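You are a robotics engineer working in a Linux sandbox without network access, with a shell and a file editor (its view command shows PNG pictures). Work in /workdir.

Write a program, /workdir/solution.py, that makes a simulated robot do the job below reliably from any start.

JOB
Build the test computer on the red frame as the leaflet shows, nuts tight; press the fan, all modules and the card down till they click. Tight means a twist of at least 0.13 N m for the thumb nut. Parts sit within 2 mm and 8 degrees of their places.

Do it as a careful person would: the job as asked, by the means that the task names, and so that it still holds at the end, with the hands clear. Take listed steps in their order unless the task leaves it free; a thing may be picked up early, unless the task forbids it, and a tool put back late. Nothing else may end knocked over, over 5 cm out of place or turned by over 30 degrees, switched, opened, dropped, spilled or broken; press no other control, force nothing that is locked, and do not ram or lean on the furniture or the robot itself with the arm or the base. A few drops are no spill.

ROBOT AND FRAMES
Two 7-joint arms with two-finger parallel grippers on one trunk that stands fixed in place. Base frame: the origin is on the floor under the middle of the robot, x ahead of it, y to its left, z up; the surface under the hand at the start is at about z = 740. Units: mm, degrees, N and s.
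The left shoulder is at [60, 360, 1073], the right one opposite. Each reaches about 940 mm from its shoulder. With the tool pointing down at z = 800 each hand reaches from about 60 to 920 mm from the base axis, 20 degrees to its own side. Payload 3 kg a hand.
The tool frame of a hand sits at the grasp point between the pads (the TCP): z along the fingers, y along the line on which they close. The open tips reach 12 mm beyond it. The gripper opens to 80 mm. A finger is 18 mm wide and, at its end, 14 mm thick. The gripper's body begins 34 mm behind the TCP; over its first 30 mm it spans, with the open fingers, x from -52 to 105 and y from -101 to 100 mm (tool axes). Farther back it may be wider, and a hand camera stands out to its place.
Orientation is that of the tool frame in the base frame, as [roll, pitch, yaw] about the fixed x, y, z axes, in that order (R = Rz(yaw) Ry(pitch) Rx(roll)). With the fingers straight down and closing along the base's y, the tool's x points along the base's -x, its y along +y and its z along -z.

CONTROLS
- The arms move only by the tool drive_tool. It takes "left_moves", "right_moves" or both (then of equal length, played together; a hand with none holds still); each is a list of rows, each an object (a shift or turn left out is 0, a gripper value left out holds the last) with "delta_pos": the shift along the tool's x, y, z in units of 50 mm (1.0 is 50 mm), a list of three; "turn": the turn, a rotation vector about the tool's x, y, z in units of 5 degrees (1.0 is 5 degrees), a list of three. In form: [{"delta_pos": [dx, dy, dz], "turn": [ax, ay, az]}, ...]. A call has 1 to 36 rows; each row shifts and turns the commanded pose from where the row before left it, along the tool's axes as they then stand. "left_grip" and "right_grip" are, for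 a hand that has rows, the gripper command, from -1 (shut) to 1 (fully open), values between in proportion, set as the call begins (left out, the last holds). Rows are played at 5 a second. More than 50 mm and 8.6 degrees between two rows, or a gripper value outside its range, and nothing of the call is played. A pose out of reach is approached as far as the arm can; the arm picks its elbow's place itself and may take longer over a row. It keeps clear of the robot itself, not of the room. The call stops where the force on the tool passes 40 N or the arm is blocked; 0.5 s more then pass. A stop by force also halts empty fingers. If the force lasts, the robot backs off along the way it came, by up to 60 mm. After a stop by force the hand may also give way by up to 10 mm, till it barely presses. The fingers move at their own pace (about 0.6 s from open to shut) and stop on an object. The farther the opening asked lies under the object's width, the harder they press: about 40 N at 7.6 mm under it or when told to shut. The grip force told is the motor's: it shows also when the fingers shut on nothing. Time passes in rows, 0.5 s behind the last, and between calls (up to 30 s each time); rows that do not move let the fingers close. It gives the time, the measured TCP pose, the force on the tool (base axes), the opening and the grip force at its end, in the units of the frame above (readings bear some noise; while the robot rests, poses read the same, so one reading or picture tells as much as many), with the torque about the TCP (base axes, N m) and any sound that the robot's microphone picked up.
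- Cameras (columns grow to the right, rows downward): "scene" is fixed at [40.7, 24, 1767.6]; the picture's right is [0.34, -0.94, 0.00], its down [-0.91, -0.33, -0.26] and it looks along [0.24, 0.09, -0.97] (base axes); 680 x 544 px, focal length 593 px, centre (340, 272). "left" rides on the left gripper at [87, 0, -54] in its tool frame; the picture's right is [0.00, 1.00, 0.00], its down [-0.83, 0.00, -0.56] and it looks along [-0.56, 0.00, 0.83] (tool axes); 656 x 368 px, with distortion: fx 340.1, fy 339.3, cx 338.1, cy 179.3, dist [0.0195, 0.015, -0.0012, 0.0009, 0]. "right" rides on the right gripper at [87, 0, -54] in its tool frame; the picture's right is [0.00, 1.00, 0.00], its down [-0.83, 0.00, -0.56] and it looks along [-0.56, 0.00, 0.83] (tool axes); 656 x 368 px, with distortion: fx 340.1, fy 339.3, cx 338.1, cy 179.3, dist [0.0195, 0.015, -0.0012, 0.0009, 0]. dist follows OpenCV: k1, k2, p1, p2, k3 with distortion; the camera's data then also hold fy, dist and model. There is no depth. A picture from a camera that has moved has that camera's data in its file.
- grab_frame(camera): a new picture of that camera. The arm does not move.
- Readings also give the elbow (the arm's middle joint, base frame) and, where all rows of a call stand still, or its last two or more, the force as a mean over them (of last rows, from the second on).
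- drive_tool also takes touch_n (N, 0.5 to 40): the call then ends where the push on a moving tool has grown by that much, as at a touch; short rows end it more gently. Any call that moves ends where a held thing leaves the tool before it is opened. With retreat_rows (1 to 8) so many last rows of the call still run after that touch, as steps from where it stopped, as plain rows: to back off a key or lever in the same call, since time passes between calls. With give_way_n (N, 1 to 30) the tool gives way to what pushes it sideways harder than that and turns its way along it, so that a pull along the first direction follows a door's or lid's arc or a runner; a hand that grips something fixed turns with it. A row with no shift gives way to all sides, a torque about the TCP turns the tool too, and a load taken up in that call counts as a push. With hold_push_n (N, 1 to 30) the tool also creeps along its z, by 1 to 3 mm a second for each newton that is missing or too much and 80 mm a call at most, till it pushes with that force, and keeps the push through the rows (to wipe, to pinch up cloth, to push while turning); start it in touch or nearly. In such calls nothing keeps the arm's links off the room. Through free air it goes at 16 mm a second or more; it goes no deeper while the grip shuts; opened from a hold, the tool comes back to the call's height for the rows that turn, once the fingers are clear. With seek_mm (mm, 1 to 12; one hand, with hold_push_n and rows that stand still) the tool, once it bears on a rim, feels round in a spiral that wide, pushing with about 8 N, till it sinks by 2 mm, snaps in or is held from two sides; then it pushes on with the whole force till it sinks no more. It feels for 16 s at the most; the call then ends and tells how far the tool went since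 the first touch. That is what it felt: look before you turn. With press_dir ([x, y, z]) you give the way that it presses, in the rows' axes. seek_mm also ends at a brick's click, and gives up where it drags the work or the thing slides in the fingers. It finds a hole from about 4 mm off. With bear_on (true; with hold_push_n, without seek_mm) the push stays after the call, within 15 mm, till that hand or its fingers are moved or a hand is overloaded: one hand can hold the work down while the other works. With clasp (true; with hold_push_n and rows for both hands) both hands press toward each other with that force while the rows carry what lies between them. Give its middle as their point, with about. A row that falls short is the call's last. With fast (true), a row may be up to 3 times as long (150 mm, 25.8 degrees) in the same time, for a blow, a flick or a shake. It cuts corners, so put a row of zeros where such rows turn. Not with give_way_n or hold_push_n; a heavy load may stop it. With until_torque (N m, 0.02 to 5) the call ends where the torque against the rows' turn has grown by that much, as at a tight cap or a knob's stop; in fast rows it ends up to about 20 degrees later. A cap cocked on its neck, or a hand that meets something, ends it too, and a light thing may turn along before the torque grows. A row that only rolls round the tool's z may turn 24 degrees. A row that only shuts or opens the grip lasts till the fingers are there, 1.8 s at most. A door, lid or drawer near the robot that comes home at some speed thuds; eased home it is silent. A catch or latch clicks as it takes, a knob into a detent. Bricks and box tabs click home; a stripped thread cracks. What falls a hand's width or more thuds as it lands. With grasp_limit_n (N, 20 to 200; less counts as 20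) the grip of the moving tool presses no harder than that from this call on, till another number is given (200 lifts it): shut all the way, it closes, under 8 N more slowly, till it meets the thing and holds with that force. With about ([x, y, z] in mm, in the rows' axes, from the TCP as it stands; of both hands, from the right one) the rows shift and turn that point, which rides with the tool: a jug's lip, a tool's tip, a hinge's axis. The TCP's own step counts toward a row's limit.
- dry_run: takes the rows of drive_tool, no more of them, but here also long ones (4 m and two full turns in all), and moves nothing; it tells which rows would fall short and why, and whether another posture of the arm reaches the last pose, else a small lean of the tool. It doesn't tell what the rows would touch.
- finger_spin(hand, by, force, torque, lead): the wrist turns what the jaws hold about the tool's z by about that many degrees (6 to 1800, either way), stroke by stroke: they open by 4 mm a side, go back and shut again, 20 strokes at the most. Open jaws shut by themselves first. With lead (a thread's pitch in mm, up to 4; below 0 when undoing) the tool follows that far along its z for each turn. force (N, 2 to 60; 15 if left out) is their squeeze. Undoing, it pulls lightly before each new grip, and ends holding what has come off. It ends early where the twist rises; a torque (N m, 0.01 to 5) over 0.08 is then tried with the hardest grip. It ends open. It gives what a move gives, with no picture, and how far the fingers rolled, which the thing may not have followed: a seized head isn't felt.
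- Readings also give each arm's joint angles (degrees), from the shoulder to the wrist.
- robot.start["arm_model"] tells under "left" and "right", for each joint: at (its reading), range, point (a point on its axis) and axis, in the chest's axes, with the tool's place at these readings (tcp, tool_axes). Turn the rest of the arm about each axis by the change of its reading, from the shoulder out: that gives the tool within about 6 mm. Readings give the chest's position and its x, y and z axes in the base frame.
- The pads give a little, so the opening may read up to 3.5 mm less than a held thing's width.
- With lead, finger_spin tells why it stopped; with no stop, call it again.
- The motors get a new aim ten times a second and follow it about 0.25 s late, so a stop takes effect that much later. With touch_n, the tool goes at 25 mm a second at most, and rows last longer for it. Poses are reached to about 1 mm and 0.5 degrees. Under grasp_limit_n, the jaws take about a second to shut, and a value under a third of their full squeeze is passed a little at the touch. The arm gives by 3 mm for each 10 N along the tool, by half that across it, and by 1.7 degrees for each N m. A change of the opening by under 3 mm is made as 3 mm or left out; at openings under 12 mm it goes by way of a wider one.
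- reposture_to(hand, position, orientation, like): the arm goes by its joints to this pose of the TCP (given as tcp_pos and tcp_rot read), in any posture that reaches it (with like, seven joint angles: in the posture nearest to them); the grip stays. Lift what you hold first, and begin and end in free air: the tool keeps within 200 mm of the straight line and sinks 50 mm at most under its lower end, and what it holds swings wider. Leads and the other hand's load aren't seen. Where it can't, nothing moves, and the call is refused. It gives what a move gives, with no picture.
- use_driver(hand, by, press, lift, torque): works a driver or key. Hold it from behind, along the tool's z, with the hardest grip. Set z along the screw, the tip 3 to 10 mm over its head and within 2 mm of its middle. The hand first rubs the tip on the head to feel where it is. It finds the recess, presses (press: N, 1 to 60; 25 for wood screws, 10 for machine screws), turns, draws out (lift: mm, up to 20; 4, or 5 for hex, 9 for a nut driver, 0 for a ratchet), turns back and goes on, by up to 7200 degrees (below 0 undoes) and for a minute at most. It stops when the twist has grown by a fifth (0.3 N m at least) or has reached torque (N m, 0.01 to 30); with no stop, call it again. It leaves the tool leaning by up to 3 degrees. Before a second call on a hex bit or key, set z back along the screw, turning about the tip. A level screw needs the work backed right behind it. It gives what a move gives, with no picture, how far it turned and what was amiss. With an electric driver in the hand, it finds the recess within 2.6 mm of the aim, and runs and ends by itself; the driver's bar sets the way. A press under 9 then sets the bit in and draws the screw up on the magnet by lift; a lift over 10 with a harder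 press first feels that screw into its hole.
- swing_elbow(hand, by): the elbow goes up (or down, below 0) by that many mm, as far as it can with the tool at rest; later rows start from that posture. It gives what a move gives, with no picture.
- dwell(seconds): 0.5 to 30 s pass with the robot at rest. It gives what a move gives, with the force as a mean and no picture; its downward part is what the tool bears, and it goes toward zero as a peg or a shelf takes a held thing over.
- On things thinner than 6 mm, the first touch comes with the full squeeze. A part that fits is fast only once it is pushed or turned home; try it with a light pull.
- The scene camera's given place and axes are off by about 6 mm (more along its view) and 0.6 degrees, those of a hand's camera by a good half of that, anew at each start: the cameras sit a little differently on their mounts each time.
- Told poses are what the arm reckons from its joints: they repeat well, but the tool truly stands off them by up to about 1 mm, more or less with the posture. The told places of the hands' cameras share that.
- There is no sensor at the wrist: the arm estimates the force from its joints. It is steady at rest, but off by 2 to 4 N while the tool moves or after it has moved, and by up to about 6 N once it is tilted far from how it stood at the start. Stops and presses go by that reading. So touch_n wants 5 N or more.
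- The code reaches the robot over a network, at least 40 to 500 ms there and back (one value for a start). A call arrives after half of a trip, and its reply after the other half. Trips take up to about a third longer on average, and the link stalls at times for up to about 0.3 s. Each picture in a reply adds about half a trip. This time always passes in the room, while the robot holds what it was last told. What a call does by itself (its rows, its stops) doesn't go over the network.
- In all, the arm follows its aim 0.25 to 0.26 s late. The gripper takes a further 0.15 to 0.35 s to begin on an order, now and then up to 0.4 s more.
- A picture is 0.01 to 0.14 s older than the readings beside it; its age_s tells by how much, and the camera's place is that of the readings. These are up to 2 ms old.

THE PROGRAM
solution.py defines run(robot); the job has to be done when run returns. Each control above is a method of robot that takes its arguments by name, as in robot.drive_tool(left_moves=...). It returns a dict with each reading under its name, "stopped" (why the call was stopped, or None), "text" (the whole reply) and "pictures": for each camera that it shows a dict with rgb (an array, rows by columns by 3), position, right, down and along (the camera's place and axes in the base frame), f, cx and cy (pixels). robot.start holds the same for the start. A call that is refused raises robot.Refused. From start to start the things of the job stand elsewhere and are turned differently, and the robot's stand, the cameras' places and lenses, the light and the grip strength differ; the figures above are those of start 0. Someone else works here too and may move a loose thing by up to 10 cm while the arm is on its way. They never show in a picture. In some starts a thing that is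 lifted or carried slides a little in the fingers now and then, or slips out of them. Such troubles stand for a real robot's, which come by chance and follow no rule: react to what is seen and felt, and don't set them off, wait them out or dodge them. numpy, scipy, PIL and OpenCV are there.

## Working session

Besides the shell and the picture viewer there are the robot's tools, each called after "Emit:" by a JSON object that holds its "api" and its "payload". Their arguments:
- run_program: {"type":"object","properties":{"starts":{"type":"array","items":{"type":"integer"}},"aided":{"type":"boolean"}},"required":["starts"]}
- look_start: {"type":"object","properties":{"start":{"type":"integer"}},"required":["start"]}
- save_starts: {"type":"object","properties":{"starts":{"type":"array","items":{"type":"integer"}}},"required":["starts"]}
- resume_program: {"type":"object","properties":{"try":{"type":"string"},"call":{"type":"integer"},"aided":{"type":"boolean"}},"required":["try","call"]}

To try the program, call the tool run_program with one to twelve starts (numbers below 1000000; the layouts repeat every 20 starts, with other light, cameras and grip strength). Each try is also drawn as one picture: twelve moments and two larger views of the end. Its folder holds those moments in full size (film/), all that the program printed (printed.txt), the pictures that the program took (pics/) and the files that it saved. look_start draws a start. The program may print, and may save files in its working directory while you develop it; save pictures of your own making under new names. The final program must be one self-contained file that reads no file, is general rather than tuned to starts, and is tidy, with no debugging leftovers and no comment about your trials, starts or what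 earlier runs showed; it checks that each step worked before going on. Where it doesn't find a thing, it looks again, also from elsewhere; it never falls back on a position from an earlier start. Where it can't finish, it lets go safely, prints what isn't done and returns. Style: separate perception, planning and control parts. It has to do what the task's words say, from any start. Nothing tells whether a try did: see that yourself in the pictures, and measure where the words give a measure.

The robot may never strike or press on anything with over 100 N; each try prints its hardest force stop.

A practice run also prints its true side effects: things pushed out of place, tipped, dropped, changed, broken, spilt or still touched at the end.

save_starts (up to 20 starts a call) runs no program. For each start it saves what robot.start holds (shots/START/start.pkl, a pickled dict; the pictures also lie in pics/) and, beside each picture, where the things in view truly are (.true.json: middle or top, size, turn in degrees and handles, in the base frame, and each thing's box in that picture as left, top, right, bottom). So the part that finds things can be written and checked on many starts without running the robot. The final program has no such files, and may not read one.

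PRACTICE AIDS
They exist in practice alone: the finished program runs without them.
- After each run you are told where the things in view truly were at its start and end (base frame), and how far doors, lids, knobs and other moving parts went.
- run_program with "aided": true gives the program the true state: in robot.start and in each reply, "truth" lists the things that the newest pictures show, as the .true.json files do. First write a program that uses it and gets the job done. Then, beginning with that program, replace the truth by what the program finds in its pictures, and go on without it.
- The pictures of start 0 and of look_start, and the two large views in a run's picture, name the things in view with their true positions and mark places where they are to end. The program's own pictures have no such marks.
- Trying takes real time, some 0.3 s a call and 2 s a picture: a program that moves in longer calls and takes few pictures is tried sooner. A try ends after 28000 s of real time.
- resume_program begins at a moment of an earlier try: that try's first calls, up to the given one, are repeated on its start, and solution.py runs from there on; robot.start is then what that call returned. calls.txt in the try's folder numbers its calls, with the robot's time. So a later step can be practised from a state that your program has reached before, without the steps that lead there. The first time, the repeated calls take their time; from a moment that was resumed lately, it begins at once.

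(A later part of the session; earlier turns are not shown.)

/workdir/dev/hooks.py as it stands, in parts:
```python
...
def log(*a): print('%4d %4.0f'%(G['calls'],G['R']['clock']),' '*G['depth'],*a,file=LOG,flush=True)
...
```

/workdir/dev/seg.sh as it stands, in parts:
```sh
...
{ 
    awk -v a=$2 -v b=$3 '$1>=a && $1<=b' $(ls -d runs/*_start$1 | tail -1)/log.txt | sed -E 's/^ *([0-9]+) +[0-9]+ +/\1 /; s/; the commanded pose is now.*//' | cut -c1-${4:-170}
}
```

Emit:
{"api": "run_program", "payload": {"starts": [205,200,206,209,207,204,211], "aided": true}}

```text
start 205: the program ran to its end; ended at 656 s after 360 calls; force stops 6, the hardest at 58 N; side effects: none; picture: runs/042_start205/film.png
truly, at the start (base frame, mm): nylon spacer middle [399.0, 122.0, 754.0], turned -44.0 degrees; nylon spacer middle [338.0, 243.0, 754.0], turned 6.0 degrees; nylon spacer middle [353.0, 191.0, 754.0], turned -54.0 degrees; nylon spacer middle [339.0, -88.0, 754.0], turned 141.0 degrees; blue main board middle [483.0, 388.0, 772.0], turned -14.0 degrees; processor middle [391.0, 410.0, 758.0], turned -85.0 degrees; alloy heat sink middle [325.0, 81.0, 762.0], turned 28.0 degrees; test drive middle [566.0, -182.0, 783.0], turned -90.0 degrees; clock cell middle [516.0, -225.0, 758.0], turned 0.0 degrees; thumb nut middle [352.0, -212.0, 755.0], turned 94.0 degrees; thumb nut middle [398.0, -26.0, 755.0], turned 109.0 degrees; thumb nut middle [486.0, -161.0, 755.0], turned 164.0 degrees; thumb nut middle [323.0, -245.0, 749.0], turned -94.0 degrees; cooler fan middle [406.0, -214.0, 755.0], turned 97.0 degrees; green memory module middle [561.0, -80.0, 764.0], turned 0.0 degrees; green memory module middle [561.0, -126.0, 764.0], turned 0.0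 degrees
truly, at the end (base frame, mm): nylon spacer middle [604.0, 205.0, 764.0], turned -37.0 degrees; nylon spacer middle [448.0, 204.0, 764.0], turned 19.0 degrees; nylon spacer middle [604.0, 49.0, 764.0], turned -59.0 degrees; nylon spacer middle [449.0, 49.0, 764.0], turned 154.0 degrees; blue main board middle [526.0, 127.0, 785.0], turned -90.0 degrees; processor middle [525.0, 223.0, 770.0], turned -163.0 degrees; alloy heat sink middle [324.0, 81.0, 762.0], turned 28.0 degrees; test drive middle [566.0, -182.0, 783.0], turned -90.0 degrees; clock cell middle [516.0, -225.0, 758.0], turned 0.0 degrees; thumb nut middle [352.0, -212.0, 755.0], turned 94.0 degrees; thumb nut middle [604.0, 49.0, 779.0], turned 71.0 degrees; thumb nut middle [448.0, 49.0, 779.0], turned 159.0 degrees; thumb nut middle [323.0, -245.0, 749.0], turned -94.0 degrees; cooler fan middle [406.0, -214.0, 755.0], turned 97.0 degrees; green memory module middle [561.0, -80.0, 764.0], turned 0.0 degrees; green memory module middle [561.0, -126.0, 764.0], turned 0.0 degrees

start 200: the program ran to its end; ended at 628 s after 328 calls; force stops 1, the hardest at 46 N; side effects: none; picture: runs/042_start200/film.png
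truly, at the start (base frame, mm): nylon spacer middle [277.0, 190.0, 754.0], turned -158.0 degrees; nylon spacer middle [220.0, 426.0, 746.0], turned -26.0 degrees; nylon spacer middle [230.0, 196.0, 746.0], turned 102.0 degrees; nylon spacer middle [331.0, 3.0, 754.0], turned 88.0 degrees; blue main board middle [443.0, 469.0, 772.0], turned 82.0 degrees; processor middle [291.0, 460.0, 757.0], turned -85.0 degrees; alloy heat sink middle [281.0, 353.0, 763.0], turned -19.0 degrees; test drive middle [466.0, -132.0, 783.0], turned -90.0 degrees; clock cell middle [416.0, -175.0, 758.0], turned 0.0 degrees; thumb nut middle [243.0, 474.0, 755.0], turned 38.0 degrees; thumb nut middle [242.0, -154.0, 755.0], turned 40.0 degrees; thumb nut middle [305.0, 79.0, 755.0], turned 171.0 degrees; thumb nut middle [225.0, -4.0, 747.0], turned -32.0 degrees; cooler fan middle [351.0, -208.0, 754.0], turned 4.0 degrees; green memory module middle [461.0, -30.0, 764.0], turned 0.0 degrees; green memory module middle [461.0, -76.0, 764.0], turned 0.0 degrees
truly, at the end (base frame, mm): nylon spacer middle [503.0, 256.0, 764.0], turned -155.0 degrees; nylon spacer middle [347.0, 254.0, 764.0], turned 110.0 degrees; nylon spacer middle [348.0, 98.0, 764.0], turned 86.0 degrees; blue main board middle [425.0, 177.0, 785.0], turned -90.0 degrees; processor middle [291.0, 460.0, 757.0], turned -85.0 degrees; alloy heat sink middle [281.0, 353.0, 763.0], turned -19.0 degrees; test drive middle [466.0, -132.0, 783.0], turned -90.0 degrees; clock cell middle [416.0, -175.0, 758.0], turned 0.0 degrees; thumb nut middle [243.0, 474.0, 755.0], turned 38.0 degrees; thumb nut middle [242.0, -154.0, 755.0], turned 40.0 degrees; thumb nut middle [305.0, 79.0, 755.0], turned 171.0 degrees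; thumb nut middle [225.0, -4.0, 747.0], turned -32.0 degrees; cooler fan middle [351.0, -208.0, 754.0], turned 4.0 degrees; green memory module middle [461.0, -30.0, 764.0], turned 0.0 degrees; green memory module middle [461.0, -76.0, 764.0], turned 0.0 degrees; power module middle [273.0, -88.0, 768.0], turned -90.0 degrees

start 206: the program ran to its end; ended at 363 s after 224 calls; force stops 0; side effects: none; picture: runs/042_start206/film.png
truly, at the start (base frame, mm): nylon spacer middle [422.0, 153.0, 754.0], turned 45.0 degrees; nylon spacer middle [450.0, 383.0, 746.0], turned -5.0 degrees; nylon spacer middle [322.0, 216.0, 746.0], turned -70.0 degrees; nylon spacer middle [401.0, -111.0, 754.0], turned 40.0 degrees; blue main board middle [549.0, 252.0, 770.0], turned -90.0 degrees; processor middle [391.0, 310.0, 757.0], turned -85.0 degrees; alloy heat sink middle [355.0, 85.0, 763.0], turned 25.0 degrees; test drive middle [566.0, -282.0, 783.0], turned -90.0 degrees; clock cell middle [516.0, -325.0, 758.0], turned 0.0 degrees; thumb nut middle [322.0, -294.0, 749.0], turned -103.0 degrees; thumb nut middle [323.0, -48.0, 747.0], turned -51.0 degrees; thumb nut middle [381.0, 168.0, 755.0], turned 143.0 degrees; thumb nut middle [352.0, -135.0, 755.0], turned -147.0 degrees; cooler fan middle [637.0, -345.0, 757.0], turned -5.0 degrees; green memory module middle [561.0, -180.0, 764.0], turned 0.0 degrees; green memory module middle [561.0, -226.0, 764.0], turned 0.0 degrees
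truly, at the end (base frame, mm): nylon spacer middle [604.0, 106.0, 764.0], turned 31.0 degrees; nylon spacer middle [447.0, 106.0, 764.0], turned -54.0 degrees; blue main board middle [526.0, 28.0, 785.0], turned -90.0 degrees; processor middle [391.0, 310.0, 757.0], turned -85.0 degrees; alloy heat sink middle [355.0, 85.0, 763.0], turned 25.0 degrees; test drive middle [566.0, -282.0, 783.0], turned -90.0 degrees; clock cell middle [516.0, -325.0, 758.0], turned 0.0 degrees; thumb nut middle [322.0, -294.0, 749.0], turned -103.0 degrees; thumb nut middle [323.0, -48.0, 747.0], turned -51.0 degrees; thumb nut middle [381.0, 168.0, 755.0], turned 143.0 degrees; thumb nut middle [352.0, -135.0, 755.0], turned -147.0 degrees; cooler fan middle [637.0, -345.0, 757.0], turned -5.0 degrees; green memory module middle [561.0, -180.0, 764.0], turned 0.0 degrees; green memory module middle [561.0, -226.0, 764.0], turned 0.0 degrees; power module middle [373.0, -238.0, 768.0], turned -90.0 degrees; network card middle [454.0, 43.0, 799.0], turned -90.0 degrees

start 209: the program ran to its end; ended at 576 s after 277 calls; force stops 1, the hardest at 40 N; side effects: none; picture: runs/042_start209/film.png
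truly, at the start (base frame, mm): nylon spacer middle [488.0, 124.0, 754.0], turned 25.0 degrees; nylon spacer middle [503.0, 179.0, 754.0], turned -178.0 degrees; nylon spacer middle [421.0, -20.0, 746.0], turned 38.0 degrees; nylon spacer middle [428.0, 66.0, 746.0], turned 126.0 degrees; blue main board middle [705.0, 448.0, 765.0], turned 94.0 degrees; processor middle [491.0, 410.0, 757.0], turned -85.0 degrees; alloy heat sink middle [565.0, 411.0, 763.0], turned -104.0 degrees; test drive middle [666.0, -182.0, 783.0], turned -90.0 degrees; clock cell middle [616.0, -225.0, 758.0], turned 0.0 degrees; thumb nut middle [421.0, 174.0, 749.0], turned -134.0 degrees; thumb nut middle [535.0, 255.0, 755.0], turned -24.0 degrees; thumb nut middle [493.0, 252.0, 755.0], turned 62.0 degrees; thumb nut middle [505.0, -241.0, 755.0], turned -83.0 degrees; cooler fan middle [429.0, -250.0, 754.0], turned -13.0 degrees; green memory module middle [661.0, -80.0, 764.0], turned 0.0 degrees; green memory module middle [661.0, -126.0, 764.0], turned 0.0 degrees
truly, at the end (base frame, mm): blue main board middle [626.0, 128.0, 785.0], turned -90.0 degrees; test drive middle [666.0, -182.0, 783.0], turned -90.0 degrees; clock cell middle [616.0, -225.0, 758.0], turned 0.0 degrees; thumb nut middle [421.0, 174.0, 749.0], turned -134.0 degrees; thumb nut middle [505.0, -241.0, 755.0], turned -83.0 degrees; cooler fan middle [429.0, -250.0, 754.0], turned -13.0 degrees; network card middle [554.0, 143.0, 799.0], turned -90.0 degrees; yellow duster middle [635.0, -465.0, 762.0], its own corners [[688.0, -409.0, 741.0], [733.0, -494.0, 743.0], [603.0, -432.0, 792.0], [583.0, -389.0, 741.0]], 20% lying open

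start 207: the program ran to its end; ended at 402 s after 216 calls; force stops 0; side effects: none; picture: runs/042_start207/film.png
truly, at the start (base frame, mm): nylon spacer middle [340.0, -105.0, 754.0], turned 21.0 degrees; nylon spacer middle [261.0, -132.0, 754.0], turned 140.0 degrees; nylon spacer middle [222.0, -123.0, 746.0], turned 2.0 degrees; nylon spacer middle [268.0, 163.0, 754.0], turned -91.0 degrees; blue main board middle [425.0, 366.0, 769.0], turned -93.0 degrees; processor middle [291.0, 360.0, 757.0], turned -85.0 degrees; alloy heat sink middle [283.0, 245.0, 763.0], turned 2.0 degrees; test drive middle [466.0, -232.0, 783.0], turned -90.0 degrees; clock cell middle [416.0, -275.0, 758.0], turned 0.0 degrees; thumb nut middle [566.0, -20.0, 749.0], turned 102.0 degrees; thumb nut middle [224.0, 32.0, 747.0], turned -38.0 degrees; thumb nut middle [248.0, -257.0, 755.0], turned -95.0 degrees; thumb nut middle [561.0, -313.0, 747.0], turned 158.0 degrees; cooler fan middle [321.0, -266.0, 755.0], turned -86.0 degrees; green memory module middle [461.0, -130.0, 764.0], turned 0.0 degrees; green memory module middle [461.0, -176.0, 764.0], turned 0.0 degrees
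truly, at the end (base frame, mm): nylon spacer middle [348.0, 156.0, 764.0], turned 133.0 degrees; nylon spacer middle [348.0, 0.0, 764.0], turned -16.0 degrees; nylon spacer middle [504.0, 156.0, 764.0], turned -79.0 degrees; blue main board middle [426.0, 78.0, 785.0], turned -90.0 degrees; processor middle [291.0, 360.0, 757.0], turned -85.0 degrees; alloy heat sink middle [283.0, 245.0, 763.0], turned 2.0 degrees; test drive middle [466.0, -232.0, 783.0], turned -90.0 degrees; clock cell middle [416.0, -275.0, 758.0], turned 0.0 degrees; thumb nut middle [566.0, -20.0, 749.0], turned 102.0 degrees; thumb nut middle [224.0, 32.0, 747.0], turned -38.0 degrees; thumb nut middle [248.0, -257.0, 755.0], turned -95.0 degrees; thumb nut middle [561.0, -313.0, 747.0], turned 158.0 degrees; cooler fan middle [321.0, -266.0, 755.0], turned -86.0 degrees; green memory module middle [461.0, -130.0, 764.0], turned 0.0 degrees; green memory module middle [461.0, -176.0, 764.0], turned 0.0 degrees; power module middle [273.0, -188.0, 768.0], turned -90.0 degrees

start 204: the program ran to its end; ended at 397 s after 218 calls; force stops 0; side effects: none; picture: runs/042_start204/film.png
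truly, at the start (base frame, mm): nylon spacer middle [447.0, 410.0, 754.0], turned 28.0 degrees; nylon spacer middle [459.0, 128.0, 754.0], turned -168.0 degrees; nylon spacer middle [430.0, 157.0, 754.0], turned -119.0 degrees; nylon spacer middle [693.0, 283.0, 754.0], turned -137.0 degrees; blue main board middle [696.0, 480.0, 765.0], turned 89.0 degrees; processor middle [441.0, 460.0, 757.0], turned -85.0 degrees; alloy heat sink middle [375.0, 374.0, 762.0], turned -23.0 degrees; test drive middle [616.0, -132.0, 783.0], turned -90.0 degrees; clock cell middle [566.0, -175.0, 758.0], turned 0.0 degrees; thumb nut middle [583.0, 382.0, 757.0], turned 26.0 degrees; thumb nut middle [448.0, 37.0, 755.0], turned 167.0 degrees; thumb nut middle [708.0, 55.0, 747.0], turned -75.0 degrees; thumb nut middle [373.0, 90.0, 747.0], turned 67.0 degrees; cooler fan middle [512.0, -214.0, 753.0], turned 14.0 degrees; green memory module middle [611.0, -30.0, 764.0], turned 0.0 degrees; green memory module middle [611.0, -76.0, 764.0], turned 0.0 degrees
truly, at the end (base frame, mm): nylon spacer middle [498.0, 100.0, 764.0], turned 35.0 degrees; nylon spacer middle [498.0, 256.0, 764.0], turned -113.0 degrees; nylon spacer middle [654.0, 256.0, 764.0], turned -133.0 degrees; blue main board middle [576.0, 179.0, 785.0], turned -90.0 degrees; processor middle [441.0, 460.0, 757.0], turned -85.0 degrees; alloy heat sink middle [375.0, 374.0, 762.0], turned -23.0 degrees; test drive middle [616.0, -132.0, 783.0], turned -90.0 degrees; thumb nut middle [583.0, 382.0, 757.0], turned 26.0 degrees; thumb nut middle [448.0, 37.0, 755.0], turned 167.0 degrees; thumb nut middle [373.0, 90.0, 747.0], turned 67.0 degrees; cooler fan middle [512.0, -214.0, 753.0], turned 14.0 degrees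; green memory module middle [611.0, -30.0, 764.0], turned 0.0 degrees; green memory module middle [611.0, -76.0, 764.0], turned 0.0 degrees; power module middle [423.0, -88.0, 768.0], turned -90.0 degrees; network card middle [504.0, 193.0, 799.0], turned -90.0 degrees; yellow duster middle [585.0, -414.0, 762.0], its own corners [[638.0, -358.0, 741.0], [683.0, -444.0, 743.0], [553.0, -382.0, 792.0], [533.0, -339.0, 741.0]], 20% lying open

start 211: the program ran to its end; ended at 510 s after 242 calls; force stops 0; side effects: none; picture: runs/042_start211/film.png
truly, at the start (base frame, mm): nylon spacer middle [354.0, 184.0, 754.0], turned -78.0 degrees; nylon spacer middle [448.0, 304.0, 754.0], turned 39.0 degrees; nylon spacer middle [482.0, 303.0, 754.0], turned -16.0 degrees; nylon spacer middle [287.0, -23.0, 754.0], turned 52.0 degrees; blue main board middle [494.0, 444.0, 770.0], turned -178.0 degrees; processor middle [341.0, 460.0, 757.0], turned -85.0 degrees; alloy heat sink middle [295.0, 103.0, 763.0], turned -140.0 degrees; test drive middle [516.0, -132.0, 783.0], turned -90.0 degrees; clock cell middle [466.0, -175.0, 758.0], turned 0.0 degrees; thumb nut middle [268.0, -210.0, 749.0], turned -57.0 degrees; thumb nut middle [409.0, -115.0, 755.0], turned -177.0 degrees; thumb nut middle [296.0, 16.0, 755.0], turned -173.0 degrees; thumb nut middle [402.0, -2.0, 755.0], turned 159.0 degrees; cooler fan middle [352.0, -214.0, 753.0], turned -71.0 degrees; green memory module middle [511.0, -30.0, 764.0], turned 0.0 degrees; green memory module middle [511.0, -76.0, 764.0], turned 0.0 degrees
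truly, at the end (base frame, mm): nylon spacer middle [398.0, 256.0, 764.0], turned 46.0 degrees; nylon spacer middle [554.0, 256.0, 764.0], turned -4.0 degrees; blue main board middle [476.0, 178.0, 785.0], turned -90.0 degrees; processor middle [341.0, 460.0, 757.0], turned -85.0 degrees; alloy heat sink middle [295.0, 103.0, 763.0], turned -140.0 degrees; test drive middle [516.0, -132.0, 783.0], turned -90.0 degrees; clock cell middle [466.0, -175.0, 758.0], turned 0.0 degrees; thumb nut middle [268.0, -210.0, 749.0], turned -57.0 degrees; thumb nut middle [409.0, -115.0, 755.0], turned -177.0 degrees; thumb nut middle [296.0, 16.0, 755.0], turned -173.0 degrees; thumb nut middle [402.0, -2.0, 755.0], turned 159.0 degrees; cooler fan middle [352.0, -214.0, 753.0], turned -71.0 degrees; green memory module middle [511.0, -30.0, 764.0], turned 0.0 degrees; green memory module middle [511.0, -76.0, 764.0], turned 0.0 degrees; power module middle [323.0, -88.0, 768.0], turned -90.0 degrees; network card middle [404.0, 193.0, 799.0], turned -90.0 degrees
```

```bash
cd /workdir; cat > dev/from <<'E'
#!/bin/bash
# from STEP REGEX WIDTH MAX START...: log lines from a step on
st=$1; re=$2; w=$3; mx=$4; shift 4
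for s in "$@"; do echo "== $s"; awk -v st="=== step $st " 'index($0,st){p=1} p' $(ls -d /workdir/runs/*_start$s | tail -1)/log.txt | grep -E "$re" | sed -E 's/^ *([0-9]+) +[0-9]+ +/\1 /; s/; the commanded.*//; s/\(the readings.*//' | cut -c1-$w | head -$mx; done
E
chmod +x dev/from; dev/from 16 "take|touch_down|bear|PUSH|snap|TROUBLE|sits|stopped" 130 36 200 206 209 207 204 211; grep -E "over -|td |bear \[|thrust|up \[" runs/042_start205/log.txt | sed -E 's/^ *([0-9]+) +[0-9]+ +/\1 /' | cut -c1-150
```

```text
== 200
210 take card [ 366.3 -139.9  753.1] t91 left cost 23.1 lean 6 open 33  handover
242 take card [339.4 -74.6 773.6] t0 left cost 1.3 lean 0 open 14  
272 touch_down 1 left 10.2 (-0.4 -0.0|-0.1 0.0 -0.15)  -> left 5.6 (0.5 -0.3|-0.2 0.0 -0.15) F[-1.8 -1.   0.8] gap 1.7
275 bear 3 left 4.8 (0.6 0.1|-0.1 0.2 -0.08) F[-0.8  1.1 19.9] gap 1.7
277 bear 1 left 4.4 (1.8 0.5|0.0 0.1 0.04) F[-4.8  0.2 21.1] gap 1.7
279 bear 1 left 3.7 (-0.5 0.7|0.1 -0.7 0.27) F[ 1.6  4.5 21.8] gap 1.7
283 bear 3 left 3.0 (0.5 1.5|0.0 -0.1 0.37) F[ 0.4 10.4 29.7] gap 1.7
287 bear 1 left 2.3 (0.0 1.8|-0.4 -0.2 0.19) F[-0.9 17.4 36.7] gap 1.7
290 bear 1 left 2.1 (-1.0 2.1|-0.2 -0.3 0.10) F[ 2.  16.4 33.4] gap 1.7
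291 ! drive_tool ['stopped in row 5 (left hand): the force on the tool passed its limit at 46 N 
295 bear 4 left 1.4 (0.2 2.5|-0.3 -0.5 -0.16) F[-1.7  4.4 33.9] gap 1.7
299 PUSH card grip (20, 27, 34) no 27 left 1.8 (-0.7 1.2|0.7 0.2 0.02) F[-0.8 12.7  3.3] gap 1.7
306 sits True 0.66 [-0.2  1.4  0.6] t4.8 
309 touch_down 1 [-0.3  3.7 10.5 -0.1 -0.1 -0.1]  -> [ 0.7  3.7  2.2 -0.1 -0.1  0. ] F[-1.   1.3  2.7] gap 0.0
313 bear 4 [-0.1  3.2  0.9  0.1  0.  -0.1] F[-1.  18.4 28.4] gap 0.0
316 bear 2 [ 3.8  2.8  0.8  0.  -0.2  0. ] F[-0.7 14.3 28.2] gap 0.0
317 ! drive_tool ['heard: snap']
324 PUSH card tips (28, 35) clicked 15 [ 0.1  0.6 -1.5  0.   0.2  0. ] F[-1.8 -0.4  5.1] gap 0.0
327 sits True 0.72 [-0.1 -0.4  0.8] t0.3 
== 206
155 take card [ 468.4 -311.3  752.8] t90 right cost 16.2 lean 39 open 29  handover
193 touch_down 1 left 9.3 (-0.2 -0.3|-0.2 -0.2 -0.30)  -> left 6.4 (0.1 -0.4|-0.2 -0.1 -0.30) F[-2.7  1.9  1.6] gap 0.8
197 bear 4 left 6.1 (0.4 -0.4|-0.1 -0.2 -0.20) F[-2.3  2.4 19.8] gap 0.8
201 bear 2 left 5.8 (-0.8 -0.8|-0.3 0.0 0.20) F[-0.7  2.4 20.2] gap 0.8
204 bear 2 left 5.7 (0.5 -0.2|0.2 0.2 0.10) F[-4.3  2.4 27.5] gap 0.8
207 bear 1 left 5.3 (-0.7 -0.2|0.1 -0.2 0.10) F[-0.6  2.2 28. ] gap 0.8
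211 ! drive_tool ['heard: snap']
211 bear 3 left 0.9 (-0.3 0.2|0.3 -0.3 -0.40) F[-1.3  1.8 27.7] gap 0.8
218 PUSH card grip (20, 27, 34) clicked 25 left 1.0 (-0.6 0.3|0.1 0.2 -0.30) F[-0.4  4.1  3.9] gap 0.8
222 sits True 0.59 [-0.1  0.2  1.3] t0.9 
== 209
209 take card [535.3 -79.7 766.3] t121 right cost 19.7 lean 1 open 33  handover
214 TROUBLE Lost the card is not where it was seen
220 take card [487.2 -29.1 753. ] t88 right cost 12.5 lean 24 open 29  handover
258 touch_down 1 left 10.0 (0.4 -0.1|-0.0 -0.2 0.19)  -> left 5.5 (0.2 -0.6|-0.0 0.0 0.21) F[-0.7 -0.4  1. ] gap 0.7
264 ! drive_tool ['heard: snap']
264 bear 6 left 0.5 (-0.3 0.6|-0.0 -0.3 -0.42) F[ 0.3 -1.7 15.4] gap 0.7
271 PUSH card grip (20, 27, 34) clicked 13 left 0.7 (-0.4 -0.0|-0.1 0.1 0.03) F[ 0.6 -0.5  1.6] gap 0.7
275 sits True 0.70 [-0.1  0.   0.4] t0.1 
== 207
151 take card [268.  -23.4 753.1] t91 left cost 12.4 lean 31 open 29  handover
189 touch_down 1 left 9.8 (-0.1 -0.3|-0.1 -0.1 -0.27)  -> left 7.8 (0.4 0.1|-0.1 -0.1 -0.27) F[-1.1 -0.1 -1.8] gap 0.8
196 bear 7 left 7.0 (0.2 0.3|0.2 -0.3 0.21) F[-1.4 -2.2 20.2] gap 0.8
202 ! drive_tool ['heard: snap']
202 bear 3 left 1.8 (-0.2 -0.4|-0.3 0.1 0.06) F[-0.6 -1.2 21.3] gap 0.8
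210 PUSH card grip (20, 27, 34) clicked 21 left 1.9 (-0.7 -0.3|-0.1 0.3 -0.02) F[ 0.  -0.4 -2.2] gap 0.8
214 sits True 0.64 [0.  0.1 1. ] t0.4 
== 204
150 take card [ 374.4 -151.8  749.7] t75 left cost 14.0 lean 35 open 29  handover
186 touch_down 1 left 10.0 (0.6 -0.4|-0.2 -0.4 0.27)  -> left 6.5 (0.3 0.4|-0.1 -0.4 0.27) F[-1.8 -0.8  2.7] gap 0.7
191 bear 5 left 6.1 (0.3 0.4|0.4 -0.1 -0.09) F[-0.5 -1.8 19.1] gap 0.7
196 bear 3 left 5.8 (-0.9 -0.2|-0.0 -0.1 0.21) F[ 1.5 -2.  19.5] gap 0.7
199 bear 2 left 5.7 (0.4 0.4|-0.0 -0.3 -0.22) F[-1.3 -2.7 26.7] gap 0.7
204 ! drive_tool ['heard: snap']
204 bear 2 left 1.2 (-0.2 -0.7|-0.2 -0.2 -0.20) F[ 0.8  0.7 26. ] gap 0.7
212 PUSH card grip (20, 27, 34) clicked 26 left 1.2 (-0.3 -0.6|-0.2 0.2 -0.25) F[ 0.8 -0.9  4.7] gap 0.7
216 sits True 0.71 [ 0.1 -0.   1.1] t0.6 
== 211
135 take card [ 551.2 -216.2  751.1] t86 right cost 19.1 lean 17 open 29  handover
140 take card [ 552.2 -216.8  748.2] t88 right cost 19.4 lean 16 open 33  handover
173 touch_down 1 left -16.0 (-14.0 -266.9|-0.1 -0.0 0.33)  -> left -23.5 (-14.2 -267.1|-0.0 -0.0 0.43) F[-0.4  0.7 -0.4] gap 0.8
175 take card [388.7 -75.3 774.4] t0 right cost 0.9 lean 0 open 14  
214 touch_down 1 left 10.2 (-0.4 -0.2|-0.3 0.1 0.02)  -> left 5.2 (0.7 -0.1|-0.3 0.2 0.03) F[-0.8  0.6  3.2] gap 0.6
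220 bear 6 left 4.5 (0.2 0.5|0.3 -0.1 -0.02) F[-1.3  0.8 19.9] gap 0.6
224 bear 2 left 4.2 (-1.0 0.5|0.2 0.1 -0.08) F[ 1.3 -0.7 20.7] gap 0.6
229 ! drive_tool ['heard: snap']
229 bear 4 left 0.1 (-0.0 -0.4|-0.3 -0.1 0.08) F[-0.3  1.1 21.8] gap 0.6
236 PUSH card grip (20, 27, 34) clicked 22 left 0.1 (-0.6 -0.2|-0.0 0.0 0.10) F[ 0.3 -1.7  6.7] gap 0.6
240 sits True 0.59 [-0.2 -0.4  1.7] t1.1 
241 over -96 [525.5 222.  834.2] [-0.4 -0.9 -0.6] [([527.0, 127.0, 785.0], -90.0, 0), ([526.0, 223.0, 770.0], -163.0, 2)]
247 td [526.8 221.4 785.4] [0.2 0.3 0.7] [([527.0, 127.0, 785.0], -90.0, 0), ([526.0, 223.0, 770.0], -163.0, 2)]
252 bear [526.8 221.5 784.9] [ 0.8 -2.7 15.1] [([527.0, 127.0, 785.0], -90.0, 0), ([526.0, 223.0, 770.0], -163.0, 2)]
256 bear [526.6 221.5 784.8] [ 1.8 -3.  25.7] [([527.0, 127.0, 785.0], -90.0, 0), ([526.0, 223.0, 770.0], -163.0, 2)]
261 bear [526.6 221.6 784.6] [ 3.  -5.8 37.2] [([527.0, 127.0, 785.0], -90.0, 0), ([526.0, 223.0, 770.0], -163.0, 2)]
263 thrust [526.8 221.4 785.4] [ 3.8 -0.1  4.3] [([527.0, 127.0, 785.0], -90.0, 0), ([526.0, 223.0, 770.0], -163.0, 2)]
271 bear [526.6 221.6 784.7] [ 1.9 -5.  36.8] [([527.0, 127.0, 785.0], -90.0, 0), ([526.0, 223.0, 770.0], -163.0, 2)]
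273 thrust [527.8 221.5 785.1] [ 1.1 -0.8  4.2] [([527.0, 127.0, 785.0], -90.0, 0), ([526.0, 223.0, 770.0], -163.0, 2)]
281 bear [526.2 221.6 784.6] [-2.3 -2.  36.6] [([527.0, 127.0, 785.0], -90.0, 0), ([526.0, 223.0, 770.0], -163.0, 2)]
283 thrust [526.3 221.8 785.2] [ 0.4 -0.7  5.8] [([527.0, 127.0, 785.0], -90.0, 0), ([526.0, 223.0, 770.0], -163.0, 2)]
289 bear [526.3 221.8 784.5] [-5.7  2.1 35.2] [([527.0, 127.0, 785.0], -90.0, 0), ([526.0, 223.0, 770.0], -163.0, 2)]
297 up [526.6 222.3 832.2] [-0.2 -1.4 -1.4] [([527.0, 127.0, 785.0], -90.0, 0), ([526.0, 223.0, 770.0], -163.0, 2)]
299 over -108 [525.9 233.8 834. ] [ 0.9  0.1 -0.9] [([527.0, 127.0, 785.0], -90.0, 0), ([526.0, 223.0, 770.0], -163.0, 2)]
304 td [526.6 233.9 785.1] [ 1.5 -0.7  0.2] [([527.0, 127.0, 785.0], -90.0, 0), ([526.0, 223.0, 770.0], -163.0, 2)]
310 bear [526.7 233.9 784.6] [-0.1 -2.2 16. ] [([527.0, 127.0, 785.0], -90.0, 0), ([526.0, 223.0, 770.0], -163.0, 2)]
315 bear [526.7 233.9 784.3] [ 0.5  0.5 25.4] [([527.0, 127.0, 785.0], -90.0, 0), ([526.0, 223.0, 770.0], -163.0, 2)]
319 bear [526.7 233.9 784.2] [ 1.5  1.  35.2] [([527.0, 127.0, 785.0], -90.0, 0), ([526.0, 223.0, 770.0], -163.0, 2)]
321 thrust [528.  233.7 784.8] [ 2.  -1.8  4.8] [([527.0, 127.0, 785.0], -90.0, 0), ([526.0, 223.0, 770.0], -163.0, 2)]
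330 bear [527.2 233.7 784.2] [13.  -1.4 36. ] [([527.0, 127.0, 785.0], -90.0, 0), ([526.0, 223.0, 770.0], -163.0, 2)]
332 thrust [526.4 234.  784.3] [ 3.8 -3.   8.1] [([527.0, 127.0, 785.0], -90.0, 0), ([526.0, 223.0, 770.0], -163.0, 2)]
341 bear [527.3 233.7 784.3] [ 9.  -0.9 35.8] [([527.0, 127.0, 785.0], -90.0, 0), ([526.0, 223.0, 770.0], -163.0, 2)]
343 thrust [527.4 233.9 784.9] [-0.6 -1.6  5.5] [([527.0, 127.0, 785.0], -90.0, 0), ([526.0, 223.0, 770.0], -163.0, 2)]
351 bear [527.3 233.8 784.3] [ 3.7  0.5 36.2] [([527.0, 127.0, 785.0], -90.0, 0), ([526.0, 223.0, 770.0], -163.0, 2)]
360 up [526.3 233.6 831.4] [-0.2 -0.8 -2.2] [([526.0, 127.0, 785.0], -90.0, 0), ([525.0, 223.0, 770.0], -163.0, 2)]
```

```bash
cd /workdir; wc -l src/*; cat dev/mk; cat dev/build.sh
```

```text
     9 src/00_head.py
    98 src/10_geometry.py
   181 src/20_shapes.py
    65 src/25_parts.py
   155 src/26_kinds.py
    32 src/27_hand.py
   260 src/30_vision.py
   284 src/35_finding.py
   137 src/36_strays.py
   160 src/38_tracking.py
    99 src/50_kinematics.py
   129 src/55_planning.py
   319 src/56_grasping.py
   240 src/60_arm.py
   112 src/65_survey.py
   149 src/70_handling.py
   209 src/75_fitting.py
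   120 src/80_job.py
  2758 total
#!/bin/bash
# mk [SCREW=0] [LAST=4] [SKIP=5,6] [RESUME=runs/x/stateNN.pk] [DUMP=0] [EXTRA=file]: builds solution.py with the dev hooks
cd /workdir; SCREW=1;LAST=99;SKIP=;RESUME=;DUMP=1;EXTRA=
for a in "$@"; do eval "$a"; done
[ -n "$RESUME" ] && RESUME=$(realpath $RESUME)
echo "SCREW=$SCREW;LAST=$LAST;SKIP=[$SKIP];RESUME='$RESUME';DUMP=$DUMP" > /tmp/flags.py
dev/build.sh solution.py /tmp/flags.py dev/hooks.py $EXTRA; python3 -m pyflakes solution.py 2>/dev/null | grep -i undefined; python3 -c "import ast;ast.parse(open('solution.py').read())"
#!/bin/bash
# build.sh out [extra files]: concatenates src
cd /workdir; out=$1; shift
python3 - "$out" "$@" <<'P'
import sys,glob
fs=sorted(glob.glob('src/*.py'))+sys.argv[2:]
open(sys.argv[1],'w').write('\n\n\n'.join(open(f).read().strip('\n') for f in fs)+'\n')
P
```

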